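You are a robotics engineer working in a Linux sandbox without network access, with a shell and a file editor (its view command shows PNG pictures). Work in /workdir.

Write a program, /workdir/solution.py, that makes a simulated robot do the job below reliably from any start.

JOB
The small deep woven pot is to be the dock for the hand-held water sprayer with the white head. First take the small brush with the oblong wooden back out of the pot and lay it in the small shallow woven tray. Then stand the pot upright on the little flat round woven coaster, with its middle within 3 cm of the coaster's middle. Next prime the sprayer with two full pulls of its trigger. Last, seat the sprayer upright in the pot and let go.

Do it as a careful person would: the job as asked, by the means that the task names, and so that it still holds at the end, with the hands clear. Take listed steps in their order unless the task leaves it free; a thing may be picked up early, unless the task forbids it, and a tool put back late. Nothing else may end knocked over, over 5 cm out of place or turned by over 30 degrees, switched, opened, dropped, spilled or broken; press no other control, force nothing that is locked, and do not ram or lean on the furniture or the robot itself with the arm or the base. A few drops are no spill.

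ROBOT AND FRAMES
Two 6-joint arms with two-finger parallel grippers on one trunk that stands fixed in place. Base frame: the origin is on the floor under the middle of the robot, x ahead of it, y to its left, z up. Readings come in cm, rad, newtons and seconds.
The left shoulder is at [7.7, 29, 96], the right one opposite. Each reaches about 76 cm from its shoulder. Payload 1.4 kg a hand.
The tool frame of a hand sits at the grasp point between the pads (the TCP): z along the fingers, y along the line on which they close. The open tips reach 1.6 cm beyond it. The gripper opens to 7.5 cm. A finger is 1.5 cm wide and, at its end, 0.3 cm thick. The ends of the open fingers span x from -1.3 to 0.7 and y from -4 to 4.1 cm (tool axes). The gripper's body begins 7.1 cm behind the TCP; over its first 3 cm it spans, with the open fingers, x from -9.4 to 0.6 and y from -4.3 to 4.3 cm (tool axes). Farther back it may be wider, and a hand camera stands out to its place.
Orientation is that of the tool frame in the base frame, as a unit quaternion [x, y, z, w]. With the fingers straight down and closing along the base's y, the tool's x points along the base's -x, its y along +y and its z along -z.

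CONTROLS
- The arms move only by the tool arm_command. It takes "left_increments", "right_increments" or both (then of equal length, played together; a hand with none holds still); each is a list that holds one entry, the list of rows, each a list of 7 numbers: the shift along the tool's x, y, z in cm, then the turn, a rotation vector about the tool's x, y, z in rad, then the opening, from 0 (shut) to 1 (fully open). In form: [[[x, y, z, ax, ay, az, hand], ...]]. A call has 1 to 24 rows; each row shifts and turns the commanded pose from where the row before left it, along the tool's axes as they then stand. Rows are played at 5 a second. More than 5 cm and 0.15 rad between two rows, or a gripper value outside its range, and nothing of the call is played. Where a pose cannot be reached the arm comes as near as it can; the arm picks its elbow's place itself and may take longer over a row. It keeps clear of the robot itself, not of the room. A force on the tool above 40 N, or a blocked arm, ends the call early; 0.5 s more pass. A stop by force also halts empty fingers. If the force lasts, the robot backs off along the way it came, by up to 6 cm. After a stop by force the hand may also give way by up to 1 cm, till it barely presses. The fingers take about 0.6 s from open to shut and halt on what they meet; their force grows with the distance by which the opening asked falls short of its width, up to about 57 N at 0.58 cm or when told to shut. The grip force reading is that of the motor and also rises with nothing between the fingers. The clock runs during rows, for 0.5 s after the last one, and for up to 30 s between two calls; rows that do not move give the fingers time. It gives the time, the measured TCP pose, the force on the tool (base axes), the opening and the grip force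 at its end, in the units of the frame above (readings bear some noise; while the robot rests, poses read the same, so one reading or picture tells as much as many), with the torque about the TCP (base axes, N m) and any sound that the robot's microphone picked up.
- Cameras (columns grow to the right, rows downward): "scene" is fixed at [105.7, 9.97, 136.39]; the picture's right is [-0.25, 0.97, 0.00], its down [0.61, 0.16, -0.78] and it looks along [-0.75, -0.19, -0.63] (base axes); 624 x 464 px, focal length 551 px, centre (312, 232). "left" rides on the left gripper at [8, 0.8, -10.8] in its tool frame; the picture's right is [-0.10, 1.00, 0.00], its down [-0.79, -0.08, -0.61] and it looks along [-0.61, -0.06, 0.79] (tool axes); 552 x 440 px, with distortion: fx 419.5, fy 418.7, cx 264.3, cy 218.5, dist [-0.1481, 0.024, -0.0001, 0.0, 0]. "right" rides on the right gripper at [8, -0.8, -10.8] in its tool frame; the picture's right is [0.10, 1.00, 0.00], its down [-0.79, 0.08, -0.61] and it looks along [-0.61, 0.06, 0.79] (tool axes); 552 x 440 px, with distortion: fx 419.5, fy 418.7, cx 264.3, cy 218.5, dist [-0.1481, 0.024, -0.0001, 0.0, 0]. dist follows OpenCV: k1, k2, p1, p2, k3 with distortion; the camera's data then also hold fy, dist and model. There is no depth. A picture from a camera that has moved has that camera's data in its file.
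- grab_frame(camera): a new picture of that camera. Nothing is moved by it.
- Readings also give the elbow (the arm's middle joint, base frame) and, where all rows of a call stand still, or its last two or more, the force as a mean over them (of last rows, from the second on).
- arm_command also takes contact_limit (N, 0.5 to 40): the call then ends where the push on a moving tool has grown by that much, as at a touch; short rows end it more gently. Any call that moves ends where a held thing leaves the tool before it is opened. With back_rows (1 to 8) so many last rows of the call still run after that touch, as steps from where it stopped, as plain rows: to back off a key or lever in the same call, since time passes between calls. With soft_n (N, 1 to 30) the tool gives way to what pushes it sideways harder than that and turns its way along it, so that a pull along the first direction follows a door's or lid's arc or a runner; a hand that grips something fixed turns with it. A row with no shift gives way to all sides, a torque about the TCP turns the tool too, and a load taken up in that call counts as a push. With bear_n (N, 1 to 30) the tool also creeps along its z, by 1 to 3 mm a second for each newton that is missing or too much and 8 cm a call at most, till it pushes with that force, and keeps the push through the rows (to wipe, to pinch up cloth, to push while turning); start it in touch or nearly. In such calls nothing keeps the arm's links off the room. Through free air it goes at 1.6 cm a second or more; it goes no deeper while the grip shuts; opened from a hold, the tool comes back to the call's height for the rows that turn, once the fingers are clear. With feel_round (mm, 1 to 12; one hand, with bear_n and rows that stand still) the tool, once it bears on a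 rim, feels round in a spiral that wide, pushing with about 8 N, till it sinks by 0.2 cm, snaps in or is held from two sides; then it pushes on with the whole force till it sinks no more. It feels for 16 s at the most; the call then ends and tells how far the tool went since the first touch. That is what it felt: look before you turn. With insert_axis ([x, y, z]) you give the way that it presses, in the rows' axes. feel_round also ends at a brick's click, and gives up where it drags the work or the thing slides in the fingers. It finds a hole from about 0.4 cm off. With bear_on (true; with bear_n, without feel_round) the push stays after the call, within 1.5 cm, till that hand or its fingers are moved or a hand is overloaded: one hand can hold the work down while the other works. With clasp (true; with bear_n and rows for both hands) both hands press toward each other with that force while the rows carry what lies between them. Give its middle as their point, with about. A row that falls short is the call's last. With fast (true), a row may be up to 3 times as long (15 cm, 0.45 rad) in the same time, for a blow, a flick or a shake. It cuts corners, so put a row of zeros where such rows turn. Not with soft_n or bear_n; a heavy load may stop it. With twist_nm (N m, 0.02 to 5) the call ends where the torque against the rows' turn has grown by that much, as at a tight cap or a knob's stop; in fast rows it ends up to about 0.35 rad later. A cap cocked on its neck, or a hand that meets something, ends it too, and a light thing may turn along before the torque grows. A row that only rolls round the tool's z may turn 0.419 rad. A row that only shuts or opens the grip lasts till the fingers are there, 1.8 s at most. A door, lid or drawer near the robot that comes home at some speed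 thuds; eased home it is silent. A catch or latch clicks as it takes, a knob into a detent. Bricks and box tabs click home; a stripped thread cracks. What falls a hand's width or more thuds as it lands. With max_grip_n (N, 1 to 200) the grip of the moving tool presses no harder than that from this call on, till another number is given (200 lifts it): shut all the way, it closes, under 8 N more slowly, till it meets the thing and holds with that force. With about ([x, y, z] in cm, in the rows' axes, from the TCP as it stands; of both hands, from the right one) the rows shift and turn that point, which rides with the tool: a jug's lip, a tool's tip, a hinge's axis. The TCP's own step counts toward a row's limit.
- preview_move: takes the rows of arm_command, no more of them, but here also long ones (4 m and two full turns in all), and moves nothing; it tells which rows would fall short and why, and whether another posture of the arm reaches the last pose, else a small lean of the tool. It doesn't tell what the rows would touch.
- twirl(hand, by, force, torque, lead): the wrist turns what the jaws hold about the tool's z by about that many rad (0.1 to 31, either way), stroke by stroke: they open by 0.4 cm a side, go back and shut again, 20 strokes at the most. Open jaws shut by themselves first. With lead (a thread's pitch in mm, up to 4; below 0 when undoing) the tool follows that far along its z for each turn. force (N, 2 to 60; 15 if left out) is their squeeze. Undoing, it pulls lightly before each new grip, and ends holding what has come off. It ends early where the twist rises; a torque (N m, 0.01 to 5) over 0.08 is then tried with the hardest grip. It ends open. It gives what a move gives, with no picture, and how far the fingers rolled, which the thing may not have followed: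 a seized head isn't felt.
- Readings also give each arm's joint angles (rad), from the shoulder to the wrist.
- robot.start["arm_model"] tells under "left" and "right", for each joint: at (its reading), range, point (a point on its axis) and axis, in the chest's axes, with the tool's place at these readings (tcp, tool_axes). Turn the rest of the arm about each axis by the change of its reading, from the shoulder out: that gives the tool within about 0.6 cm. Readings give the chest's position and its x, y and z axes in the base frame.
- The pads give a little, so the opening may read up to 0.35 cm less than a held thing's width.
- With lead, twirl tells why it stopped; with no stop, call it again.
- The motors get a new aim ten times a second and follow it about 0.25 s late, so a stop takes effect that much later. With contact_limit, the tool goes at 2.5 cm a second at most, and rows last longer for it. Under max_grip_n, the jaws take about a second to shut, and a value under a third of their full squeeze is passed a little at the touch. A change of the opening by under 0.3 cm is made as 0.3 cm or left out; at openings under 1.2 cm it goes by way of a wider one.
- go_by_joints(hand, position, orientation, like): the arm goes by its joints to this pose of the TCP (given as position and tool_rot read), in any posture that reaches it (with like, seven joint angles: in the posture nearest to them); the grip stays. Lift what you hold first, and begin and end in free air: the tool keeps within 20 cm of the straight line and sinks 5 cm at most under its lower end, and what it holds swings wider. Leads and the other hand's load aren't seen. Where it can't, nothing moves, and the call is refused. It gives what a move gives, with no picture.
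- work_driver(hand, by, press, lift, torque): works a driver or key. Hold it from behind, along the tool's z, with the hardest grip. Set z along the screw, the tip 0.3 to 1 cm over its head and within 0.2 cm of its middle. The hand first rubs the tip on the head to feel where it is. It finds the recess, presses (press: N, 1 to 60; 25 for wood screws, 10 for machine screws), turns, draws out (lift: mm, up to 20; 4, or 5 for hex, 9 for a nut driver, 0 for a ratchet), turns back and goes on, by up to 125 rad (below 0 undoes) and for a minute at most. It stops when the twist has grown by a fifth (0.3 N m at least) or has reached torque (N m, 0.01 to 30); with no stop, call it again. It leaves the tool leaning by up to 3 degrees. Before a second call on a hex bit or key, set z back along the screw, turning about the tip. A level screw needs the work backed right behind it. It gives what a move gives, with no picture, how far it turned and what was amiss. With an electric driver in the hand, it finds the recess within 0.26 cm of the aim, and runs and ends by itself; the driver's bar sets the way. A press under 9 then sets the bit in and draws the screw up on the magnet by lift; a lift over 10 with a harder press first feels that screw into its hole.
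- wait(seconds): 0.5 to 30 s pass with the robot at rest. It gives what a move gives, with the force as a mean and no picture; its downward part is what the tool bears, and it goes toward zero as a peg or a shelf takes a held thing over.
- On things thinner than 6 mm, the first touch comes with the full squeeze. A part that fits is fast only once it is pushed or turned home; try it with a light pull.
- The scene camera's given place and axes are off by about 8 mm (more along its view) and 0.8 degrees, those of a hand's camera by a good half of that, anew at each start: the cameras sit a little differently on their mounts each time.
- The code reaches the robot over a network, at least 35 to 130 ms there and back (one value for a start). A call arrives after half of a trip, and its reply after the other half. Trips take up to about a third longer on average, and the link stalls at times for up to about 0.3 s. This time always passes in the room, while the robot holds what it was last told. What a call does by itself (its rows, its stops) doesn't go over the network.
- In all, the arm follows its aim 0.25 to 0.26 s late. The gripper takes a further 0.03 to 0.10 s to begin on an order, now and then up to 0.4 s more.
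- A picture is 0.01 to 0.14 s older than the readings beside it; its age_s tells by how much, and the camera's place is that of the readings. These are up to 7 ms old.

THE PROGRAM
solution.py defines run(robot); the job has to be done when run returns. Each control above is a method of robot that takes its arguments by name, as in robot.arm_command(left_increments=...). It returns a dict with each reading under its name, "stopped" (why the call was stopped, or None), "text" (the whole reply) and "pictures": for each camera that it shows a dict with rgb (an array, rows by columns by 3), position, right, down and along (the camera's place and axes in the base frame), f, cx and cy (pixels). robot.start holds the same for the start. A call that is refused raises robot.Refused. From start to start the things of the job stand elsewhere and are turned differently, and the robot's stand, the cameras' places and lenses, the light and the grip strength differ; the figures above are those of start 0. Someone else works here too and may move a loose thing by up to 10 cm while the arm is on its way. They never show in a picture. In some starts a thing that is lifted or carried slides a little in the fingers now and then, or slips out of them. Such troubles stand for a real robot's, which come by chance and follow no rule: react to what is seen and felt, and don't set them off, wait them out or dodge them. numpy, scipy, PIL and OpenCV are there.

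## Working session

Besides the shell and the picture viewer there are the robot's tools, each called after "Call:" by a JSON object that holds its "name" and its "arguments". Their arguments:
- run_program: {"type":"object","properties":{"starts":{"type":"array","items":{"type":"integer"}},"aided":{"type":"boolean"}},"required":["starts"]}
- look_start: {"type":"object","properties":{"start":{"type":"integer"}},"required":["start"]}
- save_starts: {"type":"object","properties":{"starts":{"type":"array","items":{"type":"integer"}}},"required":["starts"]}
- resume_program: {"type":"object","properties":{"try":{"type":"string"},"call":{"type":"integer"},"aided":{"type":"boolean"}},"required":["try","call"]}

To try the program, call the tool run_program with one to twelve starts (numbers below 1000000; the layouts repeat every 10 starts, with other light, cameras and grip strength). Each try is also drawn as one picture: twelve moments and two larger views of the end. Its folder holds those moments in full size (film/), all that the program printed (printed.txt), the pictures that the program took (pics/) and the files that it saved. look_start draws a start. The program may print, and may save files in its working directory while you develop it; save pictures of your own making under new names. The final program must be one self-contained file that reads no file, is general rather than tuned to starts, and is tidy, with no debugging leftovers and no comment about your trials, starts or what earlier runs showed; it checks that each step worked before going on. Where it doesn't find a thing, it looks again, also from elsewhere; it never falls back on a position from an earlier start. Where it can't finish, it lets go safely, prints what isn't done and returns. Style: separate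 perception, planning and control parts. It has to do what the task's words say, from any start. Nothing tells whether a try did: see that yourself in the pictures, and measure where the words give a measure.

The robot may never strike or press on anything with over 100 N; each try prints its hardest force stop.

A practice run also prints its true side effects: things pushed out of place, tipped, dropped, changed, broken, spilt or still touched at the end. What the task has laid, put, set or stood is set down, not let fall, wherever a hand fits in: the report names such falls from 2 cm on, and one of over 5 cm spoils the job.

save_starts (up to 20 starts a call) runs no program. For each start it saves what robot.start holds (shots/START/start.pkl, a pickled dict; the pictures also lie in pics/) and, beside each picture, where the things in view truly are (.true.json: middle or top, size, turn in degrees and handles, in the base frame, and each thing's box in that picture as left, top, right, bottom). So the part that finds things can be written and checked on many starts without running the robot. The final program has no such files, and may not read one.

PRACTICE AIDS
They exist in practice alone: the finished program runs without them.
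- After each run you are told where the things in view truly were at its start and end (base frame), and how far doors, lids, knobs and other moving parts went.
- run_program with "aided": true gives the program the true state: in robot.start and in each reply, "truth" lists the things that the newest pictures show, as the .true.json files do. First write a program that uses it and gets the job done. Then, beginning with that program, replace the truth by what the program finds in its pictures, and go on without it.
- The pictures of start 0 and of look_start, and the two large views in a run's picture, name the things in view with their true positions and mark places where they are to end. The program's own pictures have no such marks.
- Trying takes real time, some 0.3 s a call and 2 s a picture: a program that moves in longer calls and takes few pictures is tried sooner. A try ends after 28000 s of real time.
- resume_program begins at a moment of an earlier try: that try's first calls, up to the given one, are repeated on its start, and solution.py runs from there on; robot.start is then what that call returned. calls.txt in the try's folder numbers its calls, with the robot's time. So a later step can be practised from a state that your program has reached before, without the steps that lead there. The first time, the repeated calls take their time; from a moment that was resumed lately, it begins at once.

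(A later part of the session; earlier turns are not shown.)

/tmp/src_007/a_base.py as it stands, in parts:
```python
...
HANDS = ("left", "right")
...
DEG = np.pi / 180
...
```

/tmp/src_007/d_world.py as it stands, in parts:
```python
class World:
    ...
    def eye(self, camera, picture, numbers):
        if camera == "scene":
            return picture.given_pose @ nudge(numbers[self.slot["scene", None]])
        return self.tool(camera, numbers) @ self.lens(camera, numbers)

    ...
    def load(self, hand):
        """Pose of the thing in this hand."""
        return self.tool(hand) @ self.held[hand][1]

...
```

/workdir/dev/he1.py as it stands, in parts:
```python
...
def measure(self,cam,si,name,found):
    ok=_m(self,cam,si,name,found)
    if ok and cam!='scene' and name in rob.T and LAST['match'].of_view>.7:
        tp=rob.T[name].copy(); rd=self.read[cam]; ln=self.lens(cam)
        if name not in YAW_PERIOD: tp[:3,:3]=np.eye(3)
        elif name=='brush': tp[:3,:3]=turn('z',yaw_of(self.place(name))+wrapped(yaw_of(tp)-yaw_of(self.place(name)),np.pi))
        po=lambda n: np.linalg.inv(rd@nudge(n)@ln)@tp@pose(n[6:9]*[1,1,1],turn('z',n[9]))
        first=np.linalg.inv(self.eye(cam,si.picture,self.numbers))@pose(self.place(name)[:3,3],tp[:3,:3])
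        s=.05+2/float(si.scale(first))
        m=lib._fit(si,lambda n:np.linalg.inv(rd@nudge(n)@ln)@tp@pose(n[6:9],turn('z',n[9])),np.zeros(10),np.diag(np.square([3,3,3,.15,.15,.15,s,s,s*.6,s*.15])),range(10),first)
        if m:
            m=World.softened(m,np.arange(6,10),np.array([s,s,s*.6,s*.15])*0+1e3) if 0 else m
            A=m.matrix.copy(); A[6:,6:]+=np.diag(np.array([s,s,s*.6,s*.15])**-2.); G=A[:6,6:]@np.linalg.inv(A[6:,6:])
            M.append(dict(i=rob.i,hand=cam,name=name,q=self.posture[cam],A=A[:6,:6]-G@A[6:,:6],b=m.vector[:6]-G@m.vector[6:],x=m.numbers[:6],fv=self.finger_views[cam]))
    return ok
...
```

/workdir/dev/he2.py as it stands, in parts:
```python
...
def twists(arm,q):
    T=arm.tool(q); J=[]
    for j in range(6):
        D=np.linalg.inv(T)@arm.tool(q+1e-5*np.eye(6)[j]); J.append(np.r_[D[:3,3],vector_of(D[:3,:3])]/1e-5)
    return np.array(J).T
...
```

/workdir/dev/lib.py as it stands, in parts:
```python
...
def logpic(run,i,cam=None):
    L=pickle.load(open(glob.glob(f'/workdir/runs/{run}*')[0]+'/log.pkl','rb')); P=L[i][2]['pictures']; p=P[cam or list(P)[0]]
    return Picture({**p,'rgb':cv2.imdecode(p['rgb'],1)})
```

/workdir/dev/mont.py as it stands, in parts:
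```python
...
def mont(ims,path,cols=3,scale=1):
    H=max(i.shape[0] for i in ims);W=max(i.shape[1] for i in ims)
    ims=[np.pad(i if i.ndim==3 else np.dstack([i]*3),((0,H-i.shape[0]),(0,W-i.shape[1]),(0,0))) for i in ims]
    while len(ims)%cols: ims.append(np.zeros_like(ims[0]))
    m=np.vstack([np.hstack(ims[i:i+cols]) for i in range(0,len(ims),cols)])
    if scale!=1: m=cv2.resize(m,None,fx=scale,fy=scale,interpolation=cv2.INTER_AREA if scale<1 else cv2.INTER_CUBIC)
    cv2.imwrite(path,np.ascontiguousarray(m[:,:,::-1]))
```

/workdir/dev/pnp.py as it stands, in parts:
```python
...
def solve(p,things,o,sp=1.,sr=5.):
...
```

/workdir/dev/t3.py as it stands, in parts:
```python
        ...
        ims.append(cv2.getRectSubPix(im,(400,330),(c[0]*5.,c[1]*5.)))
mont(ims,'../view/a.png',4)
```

```bash
cd /workdir/dev; sed -i 's/rd@nudge(n)@ln/rd@nudge(n[:6])@ln/g' he1.py; time (for s in 0 1 2 3 4 6 8 9; do echo $s; done | xargs -P2 -I{} sh -c 'OMP_NUM_THREADS=1 python he1.py 007_start{} 2>&1 | tail -2'); python he2.py 2>&1 | tail -20
```

```text
The job is done.
Trying to lay the brush in the tray: the right arm was stopped: stopped in row 4 (right hand): the held thing left the tool; the commanded pose is now the measured one
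The job is done.
Trying to seat the sprayer in the pot: the fingers do not hold the sprayer
The job is done.
The job is done.
Trying to seat the sprayer in the pot: can't find the sprayer
Not done: seat the sprayer in the pot
The job is done.
Trying to prime the sprayer: the trigger was not pulled all the way
The job is done.
Trying to seat the sprayer in the pot: can't find the sprayer
Not done: seat the sprayer in the pot
007_start0 r n22 | const 22.7 | joint 5.0[ 0.9 -0.3  1.5 -2.6  2.1 -0.3] | joint+c 4.9 | joint+flex 4.7[ 0.   -0.07  0.08 -0.3   0.55  0.  ]
007_start1 r n28 | const 30.8 | joint 4.7[ 0.4 -0.6  3.1 -4.8 -0.6  1.3] | joint+c 4.6 | joint+flex 4.4[ 0.   -0.09  0.07  0.33  0.66  0.01]
007_start2 r n23 | const 69.4 | joint 9.2[-1.6  3.  -3.2  4.4 -1.1  3.7] | joint+c 9.2 | joint+flex 7.1[ 0.    0.04  0.04 -0.85  0.48  0.01]
007_start3 r n24 | const 98.1 | joint 21.0[-0.8  3.3 -5.   6.9  0.9  2. ] | joint+c 21.0 | joint+flex 17.5[ 0.    0.15 -0.51 -0.65 -0.96  0.  ]
007_start4 r n25 | const 29.2 | joint 5.5[ 0.  -0.4  2.6 -4.3  0.   0.5] | joint+c 5.4 | joint+flex 5.2[ 0.   -0.03  0.24  0.07 -0.6  -0.  ]
007_start6 r n16 | const 24.9 | joint 9.7[-0.3  2.4 -2.5  2.6  0.1  1.1] | joint+c 9.1 | joint+flex 8.2[ 0.    0.08  0.26 -0.92  0.86  0.04]
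007_start8 l n102 | const 63.2 | joint 40.0[-1.7  0.1  0.5 -1.6 -3.7  5.6] | joint+c 40.0 | joint+flex 38.4[ 0.   -0.04 -0.15  0.84 -4.36  0.06]
007_start8 r n88 | const 12.9 | joint 2.0[-1.4  1.4 -1.3  2.3 -0.7 -0.7] | joint+c 2.0 | joint+flex 2.0[ 0.   -0.01 -0.04 -0.16 -0.62  0.  ]
007_start9 l n20 | const 12.4 | joint 7.0[-0.6  0.4 -0.1 -0.1 -1.3 -1.8] | joint+c 7.0 | joint+flex 6.4[ 0.   -0.04  0.18 -0.07 -2.23  0.01]
007_start9 r n21 | const 15.4 | joint 4.7[-1.   1.3 -1.5  2.   0.1  0.4] | joint+c 4.6 | joint+flex 4.5[ 0.   -0.1   0.16 -0.17 -0.14  0.  ]
real	2m28.815s
user	4m6.280s
sys	0m7.101s
```

```bash
cd /workdir/dev; cat > he3.py <<'E'
exec(open('he2.py').read().split("for f in sorted")[0])
for f in sorted(glob.glob('/tmp/he_*.pkl')):
    M,arms=pickle.load(open(f,'rb'))
    for h in HANDS:
        ms=[m for m in M if m['hand']==h and m['i']<130]
        if len(ms)<14: continue
        fn=lambda a,q:(np.c_[twists(a,q),np.eye(6)],[5*DEG]*6+[.15]*3+[.3*DEG]*3)
        Hs=[fn(arms[h],m['q'])[0] for m in ms]; sd=np.array(fn(arms[h],ms[0]['q'])[1])
        w=np.ones(len(ms))
        for it in range(6):
            A=np.diag(sd**-2.)+sum(k*H.T@m['A']@H for k,H,m in zip(w,Hs,ms)); p=np.linalg.solve(A,sum(k*H.T@m['b'] for k,H,m in zip(w,Hs,ms)))
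            chi=[]
            for H,m in zip(Hs,ms):
                x0=np.linalg.solve(m['A']+np.diag(np.array([5,5,5,.3,.3,.3])**-2.),m['b']); d=H@p-x0; chi.append(d@m['A']@d)
            chi=np.array(chi); w=1/(1+chi/10)
        print(f[8:-4],h[0],len(ms),'med %.1f mean %.1f'%(np.median(chi),chi.mean()),np.round(p[:6]/DEG,1),'sd',np.round(np.sqrt(np.diag(np.linalg.inv(A)))[:6]/DEG,1),np.round(p[6:]*[1,1,1,57,57,57],2))
        if f[8:-4] in sys.argv[1:]:
            for H,m,c in zip(Hs,ms,chi):
                e=H@p; x=e+np.linalg.solve(m['A']+np.diag(np.array([1,1,1,.02,.02,.02])**-2.),m['b']-m['A']@e)
                print('   ',m['i'],m['name'][:3],m['fv'],np.round(m['q'],2),'%.0f'%c,np.round(e*[1,1,1,57,57,57],1),np.round((x-e)*[1,1,1,57,57,57],1))
E
python he3.py 007_start3 007_start2 2>&1 | tail -80
```

```text
007_start0 r 22 med 2.6 mean 5.6 [ 0.9 -0.5  1.4 -2.3  2.1 -0.4] sd [0.1 0.2 0.2 0.3 0.2 0.4] [ 0.01  0.08 -0.5   0.06 -0.11 -0.03]
007_start1 r 25 med 1.5 mean 5.6 [ 0.6 -1.   2.5 -4.  -0.5  2. ] sd [0.2 0.2 0.4 0.4 0.2 0.4] [ 0.23  0.07 -0.55  0.03 -0.47 -0.01]
007_start2 r 23 med 6.4 mean 9.9 [-1.5  2.8 -3.3  4.7 -0.9  3.9] sd [0.2 0.2 0.3 0.3 0.2 0.4] [-0.05 -0.03 -0.2  -0.08  0.22  0.02]
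    0 tra 0 [ 0.47  0.16  1.49  1.48 -0.01  0.47] 12 [ 0.2 -0.4 -0.5  1.1  4.4  5.4] [-0.6  0.3  0.5  0.4 -0.4 -0.4]
    0 pot 0 [ 0.47  0.16  1.49  1.48 -0.01  0.47] 19 [ 0.2 -0.4 -0.5  1.1  4.4  5.4] [-1.1  0.1  1.1  0.1 -0.1  0.1]
    0 coa 0 [ 0.47  0.16  1.49  1.48 -0.01  0.47] 4 [ 0.2 -0.4 -0.5  1.1  4.4  5.4] [ 0.1  0.1 -0.2  0.2 -0.4 -0.1]
    0 bru 0 [ 0.47  0.16  1.49  1.48 -0.01  0.47] 6 [ 0.2 -0.4 -0.5  1.1  4.4  5.4] [-0.7  0.1  0.4  0.1 -0.  -0.1]
    7 pot 0 [ 0.33  0.7   1.42  0.94 -0.39 -1.32] 2 [ 1.2  0.7  0.  -3.5  0.3  6.9] [ 0.  -0.  -0.1 -0.1  0.4 -0.1]
    7 bru 0 [ 0.33  0.7   1.42  0.94 -0.39 -1.32] 1 [ 1.2  0.7  0.  -3.5  0.3  6.9] [ 0.1 -0.  -0.1 -0.   0.1 -0.1]
    11 pot 0 [ 0.36  0.78  1.43  0.79 -0.36 -1.27] 3 [ 1.3  0.8  0.2 -3.6  0.6  6.8] [ 0.  -0.1 -0.2 -0.2  0.3 -0. ]
    11 bru 0 [ 0.36  0.78  1.43  0.79 -0.36 -1.27] 1 [ 1.3  0.8  0.2 -3.6  0.6  6.8] [ 0.2 -0.1 -0.3  0.   0.1 -0. ]
    13 pot 0 [ 0.38  0.8   1.49  0.69 -0.36 -1.25] 1 [ 1.3  0.8  0.2 -3.6  0.7  6.7] [ 0.1  0.  -0.1  0.1 -0.1 -0.1]
    37 tra 0 [-0.11  0.43  1.92  0.54 -0.27 -0.86] 25 [ 1.   0.2  0.  -3.2  2.3  6.4] [-0.8  0.3  0.2  0.4 -0.2 -0.3]
    37 pot 0 [-0.11  0.43  1.92  0.54 -0.27 -0.86] 29 [ 1.   0.2  0.  -3.2  2.3  6.4] [-1.4  0.8  0.6  0.6  0.1 -0.1]
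    37 coa 0 [-0.11  0.43  1.92  0.54 -0.27 -0.86] 10 [ 1.   0.2  0.  -3.2  2.3  6.4] [-0.7  0.4 -0.3  0.3  0.8 -0.4]
    37 bru 0 [-0.11  0.43  1.92  0.54 -0.27 -0.86] 22 [ 1.   0.2  0.  -3.2  2.3  6.4] [-0.7  0.2  0.  -0.   0.  -0.1]
    43 spr 1 [ 0.32  0.2   2.39 -0.29  0.07 -0.07] 13 [ 1.  -0.4  0.6 -0.2  4.5  4.6] [ 0.9 -0.3 -0.2 -0.2  0.   0.3]
    43 coa 1 [ 0.32  0.2   2.39 -0.29  0.07 -0.07] 8 [ 1.  -0.4  0.6 -0.2  4.5  4.6] [ 0.1  0.   0.2 -0.   0.6 -0.1]
    46 spr 2 [ 0.33  0.34  2.34 -0.38  0.04 -0.04] 9 [ 1.1 -0.5  0.7 -0.   4.5  4.7] [ 1.  -0.5 -0.7 -0.1  0.3  0.3]
    46 pot 2 [ 0.33  0.34  2.34 -0.38  0.04 -0.04] 5 [ 1.1 -0.5  0.7 -0.   4.5  4.7] [ 0.4 -0.2 -0.3 -0.2  0.2  0.1]
    46 coa 2 [ 0.33  0.34  2.34 -0.38  0.04 -0.04] 2 [ 1.1 -0.5  0.7 -0.   4.5  4.7] [-0.1 -0.   0.1  0.   0.6 -0.1]
    48 spr 3 [ 0.33  0.43  2.3  -0.46  0.04 -0.04] 7 [ 1.2 -0.5  0.8  0.   4.5  4.7] [ 0.8 -0.5 -0.8 -0.1  0.6  0.3]
    48 coa 3 [ 0.33  0.43  2.3  -0.46  0.04 -0.04] 2 [ 1.2 -0.5  0.8  0.   4.5  4.7] [-0.2 -0.   0.1  0.   0.7 -0.1]
    65 pot 3 [ 0.15  0.88  1.28  0.14 -0.1  -0.16] 34 [ 1.9 -0.9  0.5 -0.5  4.3  5.3] [-0.3  0.8  0.1 -0.5  0.3  0.4]
    73 spr 3 [ 0.92  0.96  1.8  -1.33  0.91 -0.19] 6 [2.3 0.1 1.  0.  2.7 0.4] [ 0.1 -0.2  0.   0.1  0.2  0.5]
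    76 spr 3 [ 0.87  0.99  1.69 -1.26  0.88 -0.13] 5 [ 2.3 -0.1  1.   0.2  2.8  0.5] [ 0.   0.  -0.   0.4 -0.2  0.6]
007_start3 r 21 med 6.4 mean 11.2 [-1.2  3.5 -5.1  6.7  0.1  1.9] sd [0.1 0.2 0.3 0.3 0.3 0.4] [ 0.12 -0.19  0.03 -0.42  0.28  0.06]
    0 tra 0 [ 0.41  0.06  1.61  1.47 -0.01  0.41] 4 [ 0.5 -0.8 -0.9  1.7  4.9  3.2] [-0.5 -0.1  0.   0.  -0.2 -0.1]
    0 coa 0 [ 0.41  0.06  1.61  1.47 -0.01  0.41] 1 [ 0.5 -0.8 -0.9  1.7  4.9  3.2] [ 0.2 -0.   0.1  0.3 -0.1 -0. ]
    0 bru 0 [ 0.41  0.06  1.61  1.47 -0.01  0.41] 4 [ 0.5 -0.8 -0.9  1.7  4.9  3.2] [-0.2 -0.3  0.1  0.3  0.   0.2]
    6 pot 1 [ 0.39  0.8   1.24  1.   -0.4  -1.26] 1 [ 1.4  0.5  0.1 -4.4  1.8  5. ] [-0.1 -0.1  0.  -0.1  0.1 -0. ]
    6 bru 1 [ 0.39  0.8   1.24  1.   -0.4  -1.26] 1 [ 1.4  0.5  0.1 -4.4  1.8  5. ] [-0.  -0.1  0.  -0.   0.  -0.2]
    9 pot 2 [ 0.41  0.84  1.3   0.82 -0.38 -1.19] 3 [ 1.6  0.4  0.2 -4.3  2.2  4.9] [ 0.2 -0.2 -0.1  0.2 -0.1 -0.1]
    9 bru 2 [ 0.41  0.84  1.3   0.82 -0.38 -1.19] 2 [ 1.6  0.4  0.2 -4.3  2.2  4.9] [ 0.1 -0.1 -0.   0.   0.  -0.1]
    11 pot 2 [ 0.44  0.86  1.37  0.72 -0.36 -1.15] 5 [ 1.6  0.3  0.3 -4.3  2.4  4.8] [ 0.2 -0.2 -0.1  0.2 -0.3 -0.1]
    11 bru 2 [ 0.44  0.86  1.37  0.72 -0.36 -1.15] 5 [ 1.6  0.3  0.3 -4.3  2.4  4.8] [ 0.4 -0.2 -0.5 -0.1  0.1 -0.3]
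    30 tra 3 [ 0.01  0.57  1.69  0.57 -0.23 -0.69] 32 [ 1.2 -0.4  0.3 -3.1  4.2  4.2] [-0.5  0.7  0.2 -0.1 -0.1 -0.1]
    30 pot 3 [ 0.01  0.57  1.69  0.57 -0.23 -0.69] 21 [ 1.2 -0.4  0.3 -3.1  4.2  4.2] [-0.9  1.1  0.6  0.3  0.2 -0.1]
    30 coa 3 [ 0.01  0.57  1.69  0.57 -0.23 -0.69] 19 [ 1.2 -0.4  0.3 -3.1  4.2  4.2] [-0.4  0.8 -0.3  0.1  0.7 -0.6]
    30 bru 3 [ 0.01  0.57  1.69  0.57 -0.23 -0.69] 29 [ 1.2 -0.4  0.3 -3.1  4.2  4.2] [-0.5  0.6  0.  -0.1  0.  -0.2]
    36 coa 3 [ 0.28  0.3   2.43 -0.58 -0.16 -0.2 ] 10 [ 1.3 -0.9  1.3 -0.3  5.4  3.4] [ 0.1  0.3  0.1 -0.1  0.6 -0.2]
    39 coa 3 [ 0.28  0.46  2.39 -0.73 -0.19 -0.18] 5 [ 1.7 -1.   1.4 -0.2  5.3  3.5] [-0.3  0.3  0.1 -0.1  0.7 -0.2]
    42 coa 3 [ 0.29  0.56  2.31 -0.78 -0.21 -0.18] 6 [ 1.9 -1.   1.4 -0.2  5.3  3.6] [-0.5  0.2  0.1 -0.1  0.9 -0.1]
    60 pot 3 [ 0.27  0.95  1.3  -0.13 -0.07 -0.1 ] 14 [ 2.3 -1.2  1.   0.2  5.4  2.9] [ 0.   0.5  0.1 -0.2  0.3  0.3]
    69 spr 3 [ 0.95  1.05  1.64 -1.3   0.92 -0.17] 8 [ 2.8  0.   1.3  0.3  3.4 -2.2] [ 0.  -0.2  0.2  0.6 -0.7 -0.2]
    72 spr 3 [ 0.91  1.07  1.55 -1.24  0.92 -0.14] 10 [ 2.8 -0.1  1.3  0.4  3.4 -2.3] [ 0.1 -0.   0.2  0.9 -1.  -0.1]
    74 spr 3 [ 0.86  1.08  1.48 -1.14  0.86 -0.11] 20 [ 2.8 -0.3  1.3  0.5  3.6 -2.1] [ 0.1  0.   0.1  1.6 -1.   0.9]
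    123 bru 3 [-0.5  -0.21  2.07  1.17 -0.74 -1.44] 34 [-0.1  0.1 -0.9 -3.4  0.9  6.3] [ 0.1  0.8  0.4 -0.7  0.1 -0.1]
007_start4 r 25 med 4.7 mean 6.9 [ 0.2 -0.7  2.6 -4.   0.2  0.5] sd [0.1 0.1 0.2 0.2 0.2 0.3] [-0.07  0.28 -0.78  0.13 -0.08 -0.09]
007_start6 r 16 med 3.2 mean 11.6 [-0.3  2.  -3.3  3.6  0.6  1.2] sd [0.2 0.3 0.6 0.5 0.4 0.4] [ 0.18 -0.11 -0.15  0.14 -0.07  0.04]
007_start8 l 40 med 2.1 mean 102.5 [-1.9  0.3 -0.8 -1.  -3.2  5.9] sd [0.2 0.4 0.6 0.5 0.2 0.4] [ 0.12 -0.1  -0.12  0.02  0.07  0.05]
007_start8 r 36 med 2.4 mean 2.5 [-1.3  1.5 -1.8  2.6 -0.6 -0.9] sd [0.1 0.2 0.5 0.4 0.1 0.4] [ 0.01 -0.02 -0.08 -0.44 -0.02  0.  ]
007_start9 l 19 med 4.3 mean 7.6 [-0.5  0.1  0.2 -0.2 -1.3 -2.1] sd [0.2 0.2 0.3 0.3 0.2 0.3] [ 0.04  0.06 -0.35 -0.25 -0.26 -0.03]
007_start9 r 21 med 3.6 mean 5.0 [-0.9  1.  -1.4  2.1  0.3  0.3] sd [0.2 0.3 0.4 0.4 0.2 0.4] [ 0.25  0.29 -0.24 -0.21 -0.36 -0.09]
```

```bash
cd /workdir/dev; python rp.py 007_start1 -v -r 10,36 2>&1 | cut -c1-210 | tail -32; echo; python rp.py 007_start8 -v -r 12,36 2>&1 | cut -c1-210 | tail -30
```

```text
 10   right pot 0.55/0.89 e0.1,-0.7 | bru 0.55/0.72 e0.1,-0.3,0 [ 0.2  0.1 -0.3 -0.4 -2.   1.2]
 11 t20 r pick/reach/settle n2 at[38.   0.4 77.8] miss[-0.2 -0.  -0. ] 0.4d o6.01 g0 F[-3. -3.  1.]  
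 12   right pot 0.57/0.89 e0.2,-0.7 | bru XX 0.43/0.43 [ 0.2  0.2 -0.4 -0.1 -2.   1.1]
 13   scene spr 0.60/0.97 e-0.4,-0.2,0 | tra 0.98/0.98 e0.2,-0.7 | pot 0.68/0.98 e0.2,-0.6 | coa 1.00/1.00 e0.2,-0.5 
 14   left pot XX 0.32/0.40 [ 0.3  0.1 -0.  -1.5  2.  -2.4]
 15   scene spr 0.60/0.97 e-0.4,-0.2,0 | tra 0.98/0.98 e0.2,-0.8 | pot 0.68/0.98 e0.2,-0.6 | coa 1.00/1.00 e0.1,-0.5 
 16   left pot XX 0.30/0.38 | bru XX 0.22/0.22 [ 0.3  0.1 -0.  -1.5  2.  -2.4]
 17   scene spr 0.60/0.97 e-0.5,-0.2,0 | tra 0.98/0.98 e0.2,-0.8 | pot 0.68/0.98 e0.2,-0.6 | coa 1.00/1.00 e0.1,-0.5 | bru XX 0.40/0.40 
 18   left pot XX 0.30/0.38 | bru XX 0.20/0.20 [ 0.3  0.1 -0.  -1.4  2.  -2.4]
 19   scene spr 0.60/0.96 e-0.5,-0.2,0 | tra 1.00/1.00 e0.1,-0.8 | pot 0.68/0.98 e0.2,-0.6 | coa 1.00/1.00 e0.1,-0.5 | bru XX 0.40/0.40 
 20 t27 l watch/go/<genexpr> n5 at[29.8 34.1 96.8] miss[-0.2 -0.1 -0.3] 1.0d o7.49 g0 F[-0.  1. -0.]  
 21   left spr 0.48/0.96 e-0.1,-0.3,-1 | pot 0.43/0.60 e-0.9,2.3 JUMP3.2 | coa 0.27/0.89 e0.4,-0.6 | bru XX 0.17/0.19 [ 0.6 -0.2  0.1  1.9 -1.1 -2. ]
 22   scene spr 0.60/0.96 e-0.1,-0.4,-1 | tra 0.98/0.98 e0.2,-0.9 | pot 0.55/0.92 e0.2,0.2 JUMP1.7 | coa 1.00/1.00 e0.5,-0.5 | bru XX 0.40/0.40 
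 23 t31 l watch/go/<genexpr> n6 at[30.6 34.7 97.6] miss[0.2 0.1 0.3] 0.8d o7.49 g0 F[ 1. -1.  0.]  
 24   left spr XX 0.19/0.49 | tra 0.32/0.63 e0.3,-0.7 | pot XX 0.45/0.57 | bru XX 0.28/0.28 [ 0.1 -0.3  0.1  2.8 -2.6 -5.2]
 25   scene spr 0.60/0.96 e0.1,-0.2,-0 | tra 0.98/0.98 e0.3,-0.7 | pot 0.57/0.94 e0.5,-0.1 | coa 1.00/1.00 e0.6,-0.4 | bru 0.27/0.73 e-0.3,-0.3,-13 JUMP3.0 
 26 t34 r pick/reach/settle n2 at[37.4  0.4 77. ] miss[-0.1  0.  -0.8] 0.9d o6.01 g0 F[ 4.  3. -2.]  
 27 t35 r pick/reach/settle n1 at[37.4  0.3 77.5] miss[-0.2 -0.1 -0.2] 0.3d o6.01 g0 F[ 2.  0. -2.]  
 28 t36 r pick/reach/settle n4 at[37.7  0.8 75.4] miss[ 0.  -0.1  0.8] 0.3d o6.01 g0 F[0. 1. 0.]  
 29 t37 r pick/reach/settle n2 at[38.   1.1 74.9] miss[0.3 0.3 0.2] 0.9d o6.01 g0 F[-6. -6.  2.]  
 30 t38 r pick/reach/settle n1 at[38.   1.1 74.8] miss[0.3 0.2 0.2] 1.0d o6.01 g0 F[5. 3. 1.]  
 31 t39 r bring/pick/set_opening n2 at[37.8  0.9 74.7] miss[-0.1 -0.2 -0.1] 0.6d o3.53 g53 F[-1. -2.  1.]  
 32 t40 r bring/pick/take_weight n2 at[37.5  0.6 74.8] miss[-0.3 -0.3 -1.4] 1.2d o3.53 g52 F[ 1.  0. -3.]  
 33 t41 r bring/pick/take_weight n2 at[37.6  0.6 76.2] miss[-0.3 -0.3 -0.1] 1.3d o3.53 g52 F[-0. -0. -4.]  
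 34 t42 r bring/pick/take_weight n1 at[37.9  0.9 76.8] miss[-0.   0.   0.1] 0.1d o3.53 g53 F[ 0. -0. -3.]  
 35 t44 r bring/put n5 at[38.2  1.  82.4] miss[ 0.1  1.1 -0.3] 1.8d o0.00 g36 F[-1. -0. -0.] stopped in row 4 (right hand): the held thing left the tool; the commanded pose is now the measured one 
Trying to lay the brush in the tray: the right arm was stopped: stopped in row 4 (right hand): the held thing left the tool; the commanded pose is now the measured one
 36 t46 r let_go/release/set_opening n4 at[38.2  1.  82.4] miss[0. 0. 0.] 0.0d o5.97 g0 F[-0. -0. -1.]  

 12   right pot 0.52/0.78 e-0.1,0.8 | bru 0.52/1.00 e-0.1,1.0,4 [ 0.6 -0.1  0.3 -1.8  1.3 -0.3]
 13 t22 r pick/reach/settle n1 at[46.9  2.6 78.8] miss[0.1 0.1 0.3] 0.3d o6.00 g0 F[3. 1. 0.]  
 14 t23 r pick/reach/settle n5 at[46.9  3.5 76.2] miss[0.1 0.2 0.8] 1.0d o6.00 g0 F[-1. -2.  2.]  
 15 t24 r pick/reach/settle n2 at[46.5  3.3 75.2] miss[-0.2  0.  -0.2] 0.3d o6.00 g0 F[-10.  -6.   2.]  
 16 t25 r bring/pick/set_opening n2 at[46.6  3.3 75.1] miss[ 0. -0. -0.] 0.4d o3.54 g58 F[ 0. -1.  1.]  
 17 t26 r bring/pick/take_weight n2 at[46.5  3.1 75.3] miss[-0.1 -0.2 -1.4] 0.5d o3.54 g58 F[-3. -2. -1.]  
 18 t28 r bring/pick/take_weight n2 at[46.2  3.  76.7] miss[-0.4 -0.3 -0. ] 1.0d o3.54 g58 F[ 7.  5. -3.]  
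 19 t29 r bring/put n5 at[46.3  2.4 83.4] miss[0.1 0.5 0.4] 1.0d o0.00 g39 F[-1. -1. -1.] stopped in row 5 (right hand): the held thing left the tool; the commanded pose is now the measured one 
Trying to lay the brush in the tray: the right arm was stopped: stopped in row 5 (right hand): the held thing left the tool; the commanded pose is now the measured one
 20 t31 r let_go/release/set_opening n4 at[46.2  2.4 83.3] miss[-0.  0. -0.] 0.2d o5.98 g0 F[-2. -1.  0.]  
 21 t33 r let_go/release/leave n6 at[46.4  0.1 91. ] miss[-0.  -0.2 -1.1] 1.4d o5.98 g0 F[ 5.  3. -1.]  
 22   scene spr 0.31/0.85 e-0.1,1.2,1 | tra 1.00/1.00 e-0.2,0.8 | pot 0.87/0.88 e-0.1,0.8 | coa 1.00/1.00 e-0.0,0.7 | bru XX 0.38/0.45 
 23 t38 r watch/go/<genexpr> n18 at[ 40.3 -27.1  98.4] miss[0.2 0.  0.6] 1.1d o5.98 g0 F[4. 1. 2.]  
 24 t40 r watch/go/<genexpr> n10 at[ 30.  -34.1  97.5] miss[-0.   0.1  0. ] 0.3d o5.98 g0 F[3. 0. 1.]  
 25   left spr XX 0.20/0.83 | tra 0.58/0.83 e13.0,7.8 JUMP14.9 | pot 0.32/0.76 e2.9,-4.5 JUMP6.1 | coa 0.42/0.89 e6.2,-6.9 JUMP9.9 | bru XX 0.40/0.51 [ 0.1  0.1  0.3 -1.5 -1.7  5.8]
 26   right spr 0.37/0.82 e-0.1,1.2,1 | tra 0.55/1.00 e0.1,-0.1 JUMP15.2 | pot 0.75/0.87 e-0.4,-0.3 JUMP4.9 | coa 0.88/1.00 e-0.3,0.3 JUMP9.6 [ 0.2 -0.1  0.  -1.8 -0.5  0.8]
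 27   scene spr 0.32/0.84 e-0.1,1.2,1 | tra 1.00/1.00 e-0.2,0.4 | pot 0.77/0.88 e-0.3,0.3 | coa 1.00/1.00 e-0.2,0.6 | bru XX 0.35/0.46 
 28   left spr XX 0.14/0.72 | tra 0.57/0.89 e12.2,9.1 JUMP15.1 | pot 0.38/0.92 e2.7,-4.2 JUMP5.4 | coa 0.42/0.89 e5.8,-6.6 JUMP9.3 | bru 0.53/0.64 e7.8,-12.0,63 JUMP6.9 [ 0.2  0.1  0.2 -1.5 -1.4  6.2]
 29   right spr 0.36/0.83 e-0.3,1.1,1 | tra 0.55/1.00 e-0.0,0.3 JUMP15.0 | pot 0.78/0.78 e-0.5,0.1 JUMP5.1 | coa 0.87/1.00 e-0.4,0.5 JUMP9.3 | bru XX 0.18/0.18 [-0.1  0.1  0.2 -1.9 -0.3  1. ]
 30   scene spr 0.32/0.84 e-0.3,1.1,1 | tra 0.88/1.00 e-0.2,0.4 | pot 0.90/0.90 e-0.3,0.3 | coa 1.00/1.00 e-0.3,0.5 | bru XX 0.00/0.00 
 31 t52 r reach/go/<genexpr> n18 at[ 37.6 -22.8  86.7] miss[-0.4 -0.1  0.1] 0.7d o5.98 g0 F[ 4. -1.  1.]  
 32 t53 r reach/go/<genexpr> n5 at[ 40.6 -17.1  83.6] miss[ 0.1 -0.1 -0.1] 0.4d o5.98 g0 F[-2. -2.  1.]  
 33 t54 r bring/pick/reach/set_opening n2 at[ 40.6 -17.1  83.6] miss[0. 0. 0.] 0.0d o5.98 g0 F[-2. -1.  1.]  
 34   right tra 0.60/0.92 e0.2,0.5 | bru XX 0.00/0.00 [ 0.2 -0.4  0.   0.1  1.4  0.5]
 35   scene spr 0.32/0.84 e-0.2,1.1,1 | tra 0.88/1.00 e0.2,0.5 | pot 0.90/0.90 e0.0,0.3 | coa 1.00/1.00 e-0.1,0.6 | bru XX 0.00/0.00 
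 36   scene spr 0.32/0.84 e-0.2,1.1,1 | tra 0.88/1.00 e0.1,0.5 | pot 0.88/0.88 e0.0,0.3 | coa 1.00/1.00 e-0.0,0.6 | bru XX 0.00/0.00 
```

```bash
cd /workdir/dev; python rp.py 007_start9 -v -r 72,125 2>&1 | cut -c1-210 | tail -70
```

```text
 72 t104 l reach/go/<genexpr> n18 at[48.6 18.6 89.7] miss[-0.4 -0.  -0.4] 0.7d o7.50 g0 F[-4.  0.  4.]  
 73 t106 l reach/go/<genexpr> n3 at[51.5 18.  88.1] miss[ 0.  -0.   0.1] 0.2d o7.50 g0 F[-3. -0.  3.]  
 74 t106 l prime/reach/set_opening n2 at[51.5 18.  88.1] miss[0. 0. 0.] 0.0d o7.50 g0 F[-2. -1.  3.]  
 75   left spr 0.54/0.81 e0.3,0.5,0 [ 0.3  0.3 -0.7 -0.5  0.9 -1.7]
 76   scene spr 0.55/0.96 e0.2,0.5,0 | tra 0.98/0.98 e0.2,0.3 | pot 0.97/0.97 e0.7,0.3 | bru 1.00/1.00 e0.2,0.4,-1 
 77 t109 l prime/reach/settle n3 at[55.5 17.  88.1] miss[ 0.  -0.   0.5] 0.9d o7.50 g0 F[-4.  1.  4.]  
 78   left spr 0.40/0.72 e0.1,0.4,1 [ 0.1  0.4 -0.4  0.3  0.6 -1.5]
 79 t112 l prime/reach/settle n2 at[57.4 16.8 87.4] miss[ 0.  -0.1 -0. ] 0.4d o7.50 g0 F[-4.  1.  2.]  
 80   left spr 0.40/0.79 e0.1,0.4,1 [ 0.2  0.3 -0.4  1.1  0.1 -1.5]
 81 t114 l prime/reach/settle n1 at[57.3 17.2 87. ] miss[-0.   0.2 -0.5] 0.6d o7.50 g0 F[-2.  1.  0.]  
 82 t115 l prime/reach/settle n1 at[57.4 17.1 87.2] miss[ 0.   0.1 -0.4] 0.5d o7.50 g0 F[-1.  1. -2.]  
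 83 t116 l prime/reach/settle n1 at[57.4 17.  87.2] miss[ 0.   0.1 -0.3] 0.6d o7.50 g0 F[ 1.  1. -2.]  
 84 t117 l prime/reach/settle n4 at[60.5 16.8 88.9] miss[-0.1 -0.3  1.4] 1.5d o7.50 g0 F[-4.  1.  2.]  
 85 t118 l prime/reach/settle n2 at[60.6 17.  87.5] miss[ 0. -0. -0.] 0.5d o7.50 g0 F[-3.  0.  2.]  
 86 t120 l prime/set_opening n4 at[60.6 16.9 87.5] miss[ 0.  -0.1 -0. ] 0.3d o6.10 g53 F[-3.  0.  2.]  
 87 t122 l prime/set_opening n8 at[60.6 17.  87.5] miss[0.1 0.1 0. ] 0.1d o7.50 g0 F[-3.  1.  2.]  
Trying to prime the sprayer: the trigger was not pulled all the way
 88 t124 l let_go/leave n8 at[51.6 17.  86.6] miss[ 0.1  0.2 -1. ] 1.4d o7.50 g0 F[ 2.  0. -1.]  
 89   scene spr 0.60/0.97 e0.0,0.3,8 | tra 0.92/0.92 e0.3,0.2 | pot 0.97/0.97 e0.7,0.2 | bru 1.00/1.00 e0.2,0.3,-1 
 90 t126 l reach/go/<genexpr> n1 at[51.4 16.9 87.6] miss[-0.1 -0.1  0. ] 0.4d o7.50 g0 F[ 3. -0. -4.]  
 91 t127 l prime/reach/set_opening n2 at[51.4 16.9 87.6] miss[ 0.  0. -0.] 0.0d o7.50 g0 F[ 3. -0. -2.]  
 92   left spr 0.57/0.86 e1.0,-0.2,2 [ 0.5  0.3 -0.3  0.9  0.2 -0.9]
 93   scene spr 0.60/0.97 e0.4,0.2,1 | tra 0.97/0.97 e0.3,0.2 | pot 0.97/0.97 e0.7,0.2 | bru 1.00/1.00 e0.2,0.3,-1 
 94 t130 l prime/reach/settle n3 at[55.7 17.1 88.8] miss[-0.2 -0.1  1. ] 1.3d o7.50 g0 F[-3.  1.  1.]  
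 95 t131 l prime/reach/settle n1 at[55.8 17.2 87.7] miss[ 0.  -0.1 -0. ] 0.2d o7.50 g0 F[-5.  1.  2.]  
 96   left spr 0.45/0.87 e0.3,0.3,3 [ 0.2  0.4 -0.4  0.9 -0.2 -1.1]
 97 t133 l prime/reach/settle n2 at[57.7 17.2 87.7] miss[ 0.1 -0.   0.1] 0.5d o7.50 g0 F[-4.  1.  1.]  
 98   left spr 0.37/0.72 e0.3,0.3,3 [ 0.3  0.3 -0.3  0.9 -0.6 -1.1]
 99 t136 l prime/reach/settle n4 at[60.8 17.  87.4] miss[-0.1 -0.1 -0.3] 0.4d o7.50 g0 F[-3.  2.  0.]  
100 t136 l prime/reach/settle n1 at[60.8 17.  87.4] miss[-0.1 -0.1 -0.3] 0.6d o7.50 g0 F[-3.  0.  1.]  
101 t138 l prime/set_opening n4 at[60.8 17.  87.4] miss[ 0.1 -0.   0. ] 0.7d o5.28 g52 F[-2. -0. -1.]  
102 t140 l prime/set_opening n8 at[60.9 17.4 87.5] miss[0.1 0.4 0.1] 1.3d o7.48 g0 F[-2.  0.  1.]  
103 t142 l prime/set_opening n4 at[60.9 17.3 87.5] miss[-0.  -0.1 -0. ] 0.4d o6.28 g53 F[-2.  0.  0.]  
104 t144 l prime/set_opening n8 at[61.  17.5 87.5] miss[0.1 0.2 0. ] 0.6d o7.48 g0 F[-2.  1.  1.]  
Trying to prime the sprayer: the trigger was not pulled all the way
105 t146 l let_go/leave n7 at[51.9 17.7 86.9] miss[ 0.   0.  -0.7] 1.2d o7.48 g0 F[ 4.  0. -2.]  
106   scene spr 0.52/0.97 e0.0,0.5,0 JUMP2.0 | tra 0.97/0.97 e0.3,0.3 | pot 0.97/0.97 e0.7,0.2 | bru 1.00/1.00 e0.2,0.3,-1 
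107 t151 l reach/go/<genexpr> n18 at[48.5 18.4 89.8] miss[-0.3  0.1  0.4] 0.5d o7.48 g0 F[-2.  4.  4.]  
108 t152 l reach/go/<genexpr> n3 at[51.1 17.4 88. ] miss[ 0.3 -0.1  0.4] 0.6d o7.48 g0 F[-3.  3.  2.]  
109 t153 l prime/reach/set_opening n2 at[51.1 17.4 88. ] miss[0. 0. 0.] 0.0d o7.48 g0 F[-1.  2.  2.]  
110   left spr 0.53/0.80 e0.3,0.3,2 [ 0.3  0.5 -0.5  0.2 -0.2 -1.4]
111   scene spr 0.52/0.97 e0.3,0.4,1 | tra 0.95/0.95 e0.4,0.3 | pot 0.97/0.97 e0.8,0.2 | bru 1.00/1.00 e0.3,0.3,-1 
112 t157 l prime/reach/settle n3 at[54.6 17.4 87.8] miss[-0.2 -0.2  0.1] 0.7d o7.48 g0 F[-4.  1.  1.]  
113   left spr 0.42/0.78 e0.2,0.4,2 [ 0.1  0.4 -0.4  0.5 -0.5 -1.7]
114 t159 l prime/reach/settle n2 at[56.7 18.1 87.5] miss[-0. -0.  0.] 0.3d o7.48 g0 F[-4.  1.  2.]  
115   left spr 0.37/0.72 e0.2,0.4,3 [ 0.2  0.4 -0.4  0.8 -0.8 -1.4]
116 t161 l prime/reach/settle n1 at[56.8 18.2 87.4] miss[ 0.   0.  -0.2] 0.5d o7.48 g0 F[-4.  2.  1.]  
117 t163 l prime/reach/settle n4 at[59.7 18.6 87.6] miss[-0.1 -0.2 -0. ] 0.3d o7.48 g0 F[-5.  0.  1.]  
118 t164 l prime/reach/settle n1 at[59.9 18.8 87.6] miss[ 0.1 -0.   0. ] 0.2d o7.48 g0 F[-4.  1.  2.]  
119 t165 l prime/set_opening n4 at[60.  18.7 87.5] miss[ 0.  -0.1 -0.1] 0.6d o5.30 g53 F[-2.  1.  1.]  
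120 t168 l prime/set_opening n8 at[60.  19.2 87.6] miss[0.  0.5 0.1] 1.4d o7.50 g0 F[-3.  1.  1.]  
121 t170 l prime/leave n7 at[51.1 17.  86.8] miss[ 0.1  0.1 -0.8] 1.7d o7.50 g0 F[ 2. -0. -3.]  
122   scene spr 0.52/0.98 e0.1,0.5,0 | tra 0.98/0.98 e0.4,0.3 | pot 0.97/0.97 e0.8,0.2 | bru 1.00/1.00 e0.3,0.3,-1 
123 t174 l watch/go/<genexpr> n18 at[42.9 25.3 90.5] miss[-0.4 -0.2 -0.1] 1.0d o7.50 g0 F[-0. -1. -5.]  
124 t179 l watch/go/<genexpr> n18 at[30.3 34.1 96.8] miss[0.1 0.1 0. ] 0.4d o7.50 g0 F[ 2. -1. -0.]  
125 t183 r reach/go/<genexpr> n18 at[ 54.9 -21.7  91.4] miss[-0.5  0.   0.4] 0.4d o4.44 g0 F[-7. -1.  0.]  
```

```bash
cd /workdir/dev; ls ../runs/007_start9 ../runs/007_start9/film; cat > pv.py <<'E'
"""pv.py RUN call[:cam][:x0,y0,x1,y1] ... -> view/a.png"""
from lib import *
L=pickle.load(open(glob.glob(f'/workdir/runs/{sys.argv[1]}*')[0]+'/log.pkl','rb')); ims=[]
for a in sys.argv[2:]:
    a=a.split(':'); P=L[int(a[0])][2]['pictures']
    cam=a[1] if len(a)>1 and a[1] else list(P)[0]
    im=cv2.imdecode(P[cam]['rgb'],1)
    if len(a)>2: x0,y0,x1,y1=map(int,a[2].split(',')); im=cv2.resize(im[y0:y1,x0:x1],None,fx=552/(x1-x0),fy=552/(x1-x0),interpolation=cv2.INTER_CUBIC)
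    cv2.putText(im,a[0]+' '+cam,(5,18),0,.6,(255,255,0),2); ims.append(im)
mont(ims,'../view/a.png',3)
E
python - <<'E'
import pickle
L=pickle.load(open('/workdir/runs/007_start9/log.pkl','rb'))
for i in (85,86,87,101,102,103,104): print(i,list(L[i][2]['pictures']),[ (t['name'],t.get('centre'),t.get('yaw')) for t in L[i][2].get('truth') or [] if 'spray' in t['name']], L[i][2]['text'][-200:].replace('\n',' | '))
E
cat mont.py
```

```text
../runs/007_start9:
calls.txt
film
film.png
log.pkl
pics
printed.txt
solution.py

../runs/007_start9/film:
00_0s.png
01_16s.png
02_39s.png
03_52s.png
04_70s.png
05_88s.png
06_104s.png
07_124s.png
08_147s.png
09_179s.png
10_199s.png
11_238s.png
85 [] [('trigger of the sprayer', [60.5, 19.7, 89.1], None), ('water sprayer', [60.1, 15.7, 79.8], -97.0), ('spray head of the water sprayer', [60.3, 17.4, 83.1], -97.0)] 1] | right_elbow: [4.19, -29.0, 122.09] | left joints allow a turn about the tool's z of: [2.094, -1.92] | chest position: [0.01, -0.02, 96.0] | chest axes: [[1.0, 0.0, 0.0], [0.0, 1.0, 0.0], [0.0, 0.0, 1.0]]
86 [] [('trigger of the sprayer', [60.6, 19.1, 89.1], None), ('water sprayer', [60.1, 16.1, 79.8], -100.0), ('spray head of the water sprayer', [60.4, 17.7, 83.1], -100.0)] w: [4.19, -29.0, 122.09] | left joints allow a turn about the tool's z of: [2.094, -1.92] | chest position: [0.01, -0.02, 96.0] | chest axes: [[1.0, 0.0, 0.0], [0.0, 1.0, 0.0], [0.0, 0.0, 1.0]] | heard: click
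87 [] [('trigger of the sprayer', [60.6, 19.5, 89.1], None), ('water sprayer', [60.1, 15.6, 79.8], -97.0), ('spray head of the water sprayer', [60.3, 17.3, 83.1], -97.0)] 3] | right_elbow: [4.19, -29.0, 122.09] | left joints allow a turn about the tool's z of: [2.094, -1.92] | chest position: [0.01, -0.02, 96.0] | chest axes: [[1.0, 0.0, 0.0], [0.0, 1.0, 0.0], [0.0, 0.0, 1.0]]
101 [] [('trigger of the sprayer', [60.7, 18.8, 89.3], None), ('water sprayer', [60.3, 16.2, 79.9], -95.0), ('spray head of the water sprayer', [60.5, 17.8, 83.3], -95.0)] : [4.22, -28.89, 122.11] | left joints allow a turn about the tool's z of: [2.094, -1.92] | chest position: [0.01, -0.02, 96.0] | chest axes: [[1.0, 0.0, 0.0], [0.0, 1.0, 0.0], [0.0, 0.0, 1.0]] | heard: click
102 [] [('trigger of the sprayer', [60.4, 20.3, 89.2], None), ('water sprayer', [60.1, 16.5, 79.9], -94.0), ('spray head of the water sprayer', [60.2, 18.2, 83.2], -94.0)] ] | right_elbow: [4.22, -28.89, 122.11] | left joints allow a turn about the tool's z of: [2.094, -1.92] | chest position: [0.01, -0.02, 96.0] | chest axes: [[1.0, 0.0, 0.0], [0.0, 1.0, 0.0], [0.0, 0.0, 1.0]]
103 [] [('trigger of the sprayer', [60.4, 19.7, 89.4], None), ('water sprayer', [60.2, 17.1, 79.9], -95.0), ('spray head of the water sprayer', [60.3, 18.7, 83.3], -95.0)] : [4.22, -28.89, 122.11] | left joints allow a turn about the tool's z of: [2.094, -1.92] | chest position: [0.01, -0.02, 96.0] | chest axes: [[1.0, 0.0, 0.0], [0.0, 1.0, 0.0], [0.0, 0.0, 1.0]] | heard: click
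104 [] [('trigger of the sprayer', [60.5, 20.5, 89.2], None), ('water sprayer', [60.1, 16.7, 79.9], -95.0), ('spray head of the water sprayer', [60.3, 18.4, 83.2], -95.0)] ] | right_elbow: [4.22, -28.89, 122.11] | left joints allow a turn about the tool's z of: [2.094, -1.92] | chest position: [0.01, -0.02, 96.0] | chest axes: [[1.0, 0.0, 0.0], [0.0, 1.0, 0.0], [0.0, 0.0, 1.0]]
import cv2,numpy as np
def mont(ims,path,cols=3,scale=1):
    H=max(i.shape[0] for i in ims);W=max(i.shape[1] for i in ims)
    ims=[np.pad(i if i.ndim==3 else np.dstack([i]*3),((0,H-i.shape[0]),(0,W-i.shape[1]),(0,0))) for i in ims]
    while len(ims)%cols: ims.append(np.zeros_like(ims[0]))
    m=np.vstack([np.hstack(ims[i:i+cols]) for i in range(0,len(ims),cols)])
    if scale!=1: m=cv2.resize(m,None,fx=scale,fy=scale,interpolation=cv2.INTER_AREA if scale<1 else cv2.INTER_CUBIC)
    cv2.imwrite(path,np.ascontiguousarray(m[:,:,::-1]))
```

```bash
cd /workdir/dev; python - <<'E'
import pickle,glob,re
for s in range(10):
    L=pickle.load(open(f'/workdir/runs/007_start{s}/log.pkl','rb'))
    print(s,[(i,re.findall('heard: (.*)',r.get('text',''))[0],round(r.get('right_opening',0),1),round(r.get('left_opening',0),1)) for i,(n,k,r) in enumerate(L) if 'heard' in r.get('text','')])
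    if s in (1,8):
        for i in ((34,35,36,37,38) if s==1 else (18,19,20,21,22)): print('   ',i,[t for t in L[i][2].get('truth') or [] if 'brush' in t['name'] and 'small' in t['name']])
print(L[5][2].keys())
E
python pv.py 007_start8 22 26 29
```

```text
0 [(80, 'click', 5.3, 7.5), (82, 'click', 5.2, 7.5)]
1 [(123, 'click', 5.2, 4.5), (125, 'click', 5.2, 4.5)]
    34 [{'name': 'small bristle brush', 'centre': [37.3, 0.9, 76.2], 'size': [9.5, 3.6, 3.4], 'yaw': -104.0, 'tilt': 0, 'foot_top_z': [74.5, 77.9]}]
    35 [{'name': 'small bristle brush', 'centre': [37.6, 0.6, 74.1], 'size': [9.5, 3.6, 3.4], 'yaw': -101.0, 'tilt': 0, 'foot_top_z': [72.4, 75.8]}]
    36 [{'name': 'small bristle brush', 'centre': [37.6, 0.6, 74.1], 'size': [9.5, 3.6, 3.4], 'yaw': -101.0, 'tilt': 0, 'foot_top_z': [72.4, 75.8]}]
    37 [{'name': 'small bristle brush', 'centre': [37.6, 0.6, 74.1], 'size': [9.5, 3.6, 3.4], 'yaw': -101.0, 'tilt': 0, 'foot_top_z': [72.4, 75.8]}]
    38 [{'name': 'small bristle brush', 'centre': [37.6, 0.6, 74.1], 'size': [9.5, 3.6, 3.4], 'yaw': -101.0, 'tilt': 0, 'foot_top_z': [72.4, 75.8]}]
2 [(80, 'click', 5.3, 7.5), (82, 'click', 5.2, 7.5)]
3 [(80, 'click', 5.2, 7.5), (82, 'click', 5.2, 7.5)]
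4 [(77, 'click', 5.2, 7.5), (79, 'click', 5.2, 7.5)]
5 []
6 [(79, 'click', 4.4, 5.3), (81, 'click', 4.4, 5.2)]
7 []
8 [(145, 'click', 6.0, 5.3), (147, 'click', 6.0, 5.2)]
    18 [{'name': 'small bristle brush', 'centre': [46.4, 1.6, 75.5], 'size': [9.5, 3.6, 3.4], 'yaw': -89.0, 'tilt': 1, 'foot_top_z': [73.8, 77.3]}]
    19 [{'name': 'small bristle brush', 'centre': [46.5, 3.4, 76.5], 'size': [9.5, 3.6, 3.4], 'yaw': -93.0, 'tilt': 44, 'foot_top_z': [72.0, 81.0]}]
    20 [{'name': 'small bristle brush', 'centre': [46.5, 3.4, 76.5], 'size': [9.5, 3.6, 3.4], 'yaw': -93.0, 'tilt': 44, 'foot_top_z': [72.0, 81.0]}]
    21 [{'name': 'small bristle brush', 'centre': [46.5, 3.4, 76.5], 'size': [9.5, 3.6, 3.4], 'yaw': -93.0, 'tilt': 44, 'foot_top_z': [72.0, 81.0]}]
    22 [{'name': 'small bristle brush', 'centre': [46.5, 3.4, 76.5], 'size': [9.5, 3.6, 3.4], 'yaw': -93.0, 'tilt': 44, 'foot_top_z': [72.0, 81.0]}]
9 [(86, 'click', 4.4, 6.1), (101, 'click', 4.4, 5.3), (103, 'click', 4.4, 6.3), (119, 'click', 4.4, 5.3)]
dict_keys(['stopped', 'text', 'clock', 'left_position', 'left_tool_rot', 'left_ft_force', 'left_torque', 'left_opening', 'left_finger_force', 'left_joint angles', 'left_elbow', 'right_position', 'right_tool_rot', 'right_ft_force', 'right_torque', 'right_opening', 'right_finger_force', 'right_joint angles', 'right_elbow', "right joints allow a turn about the tool's z of", 'chest position', 'chest axes', 'truth', 'pictures'])
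```

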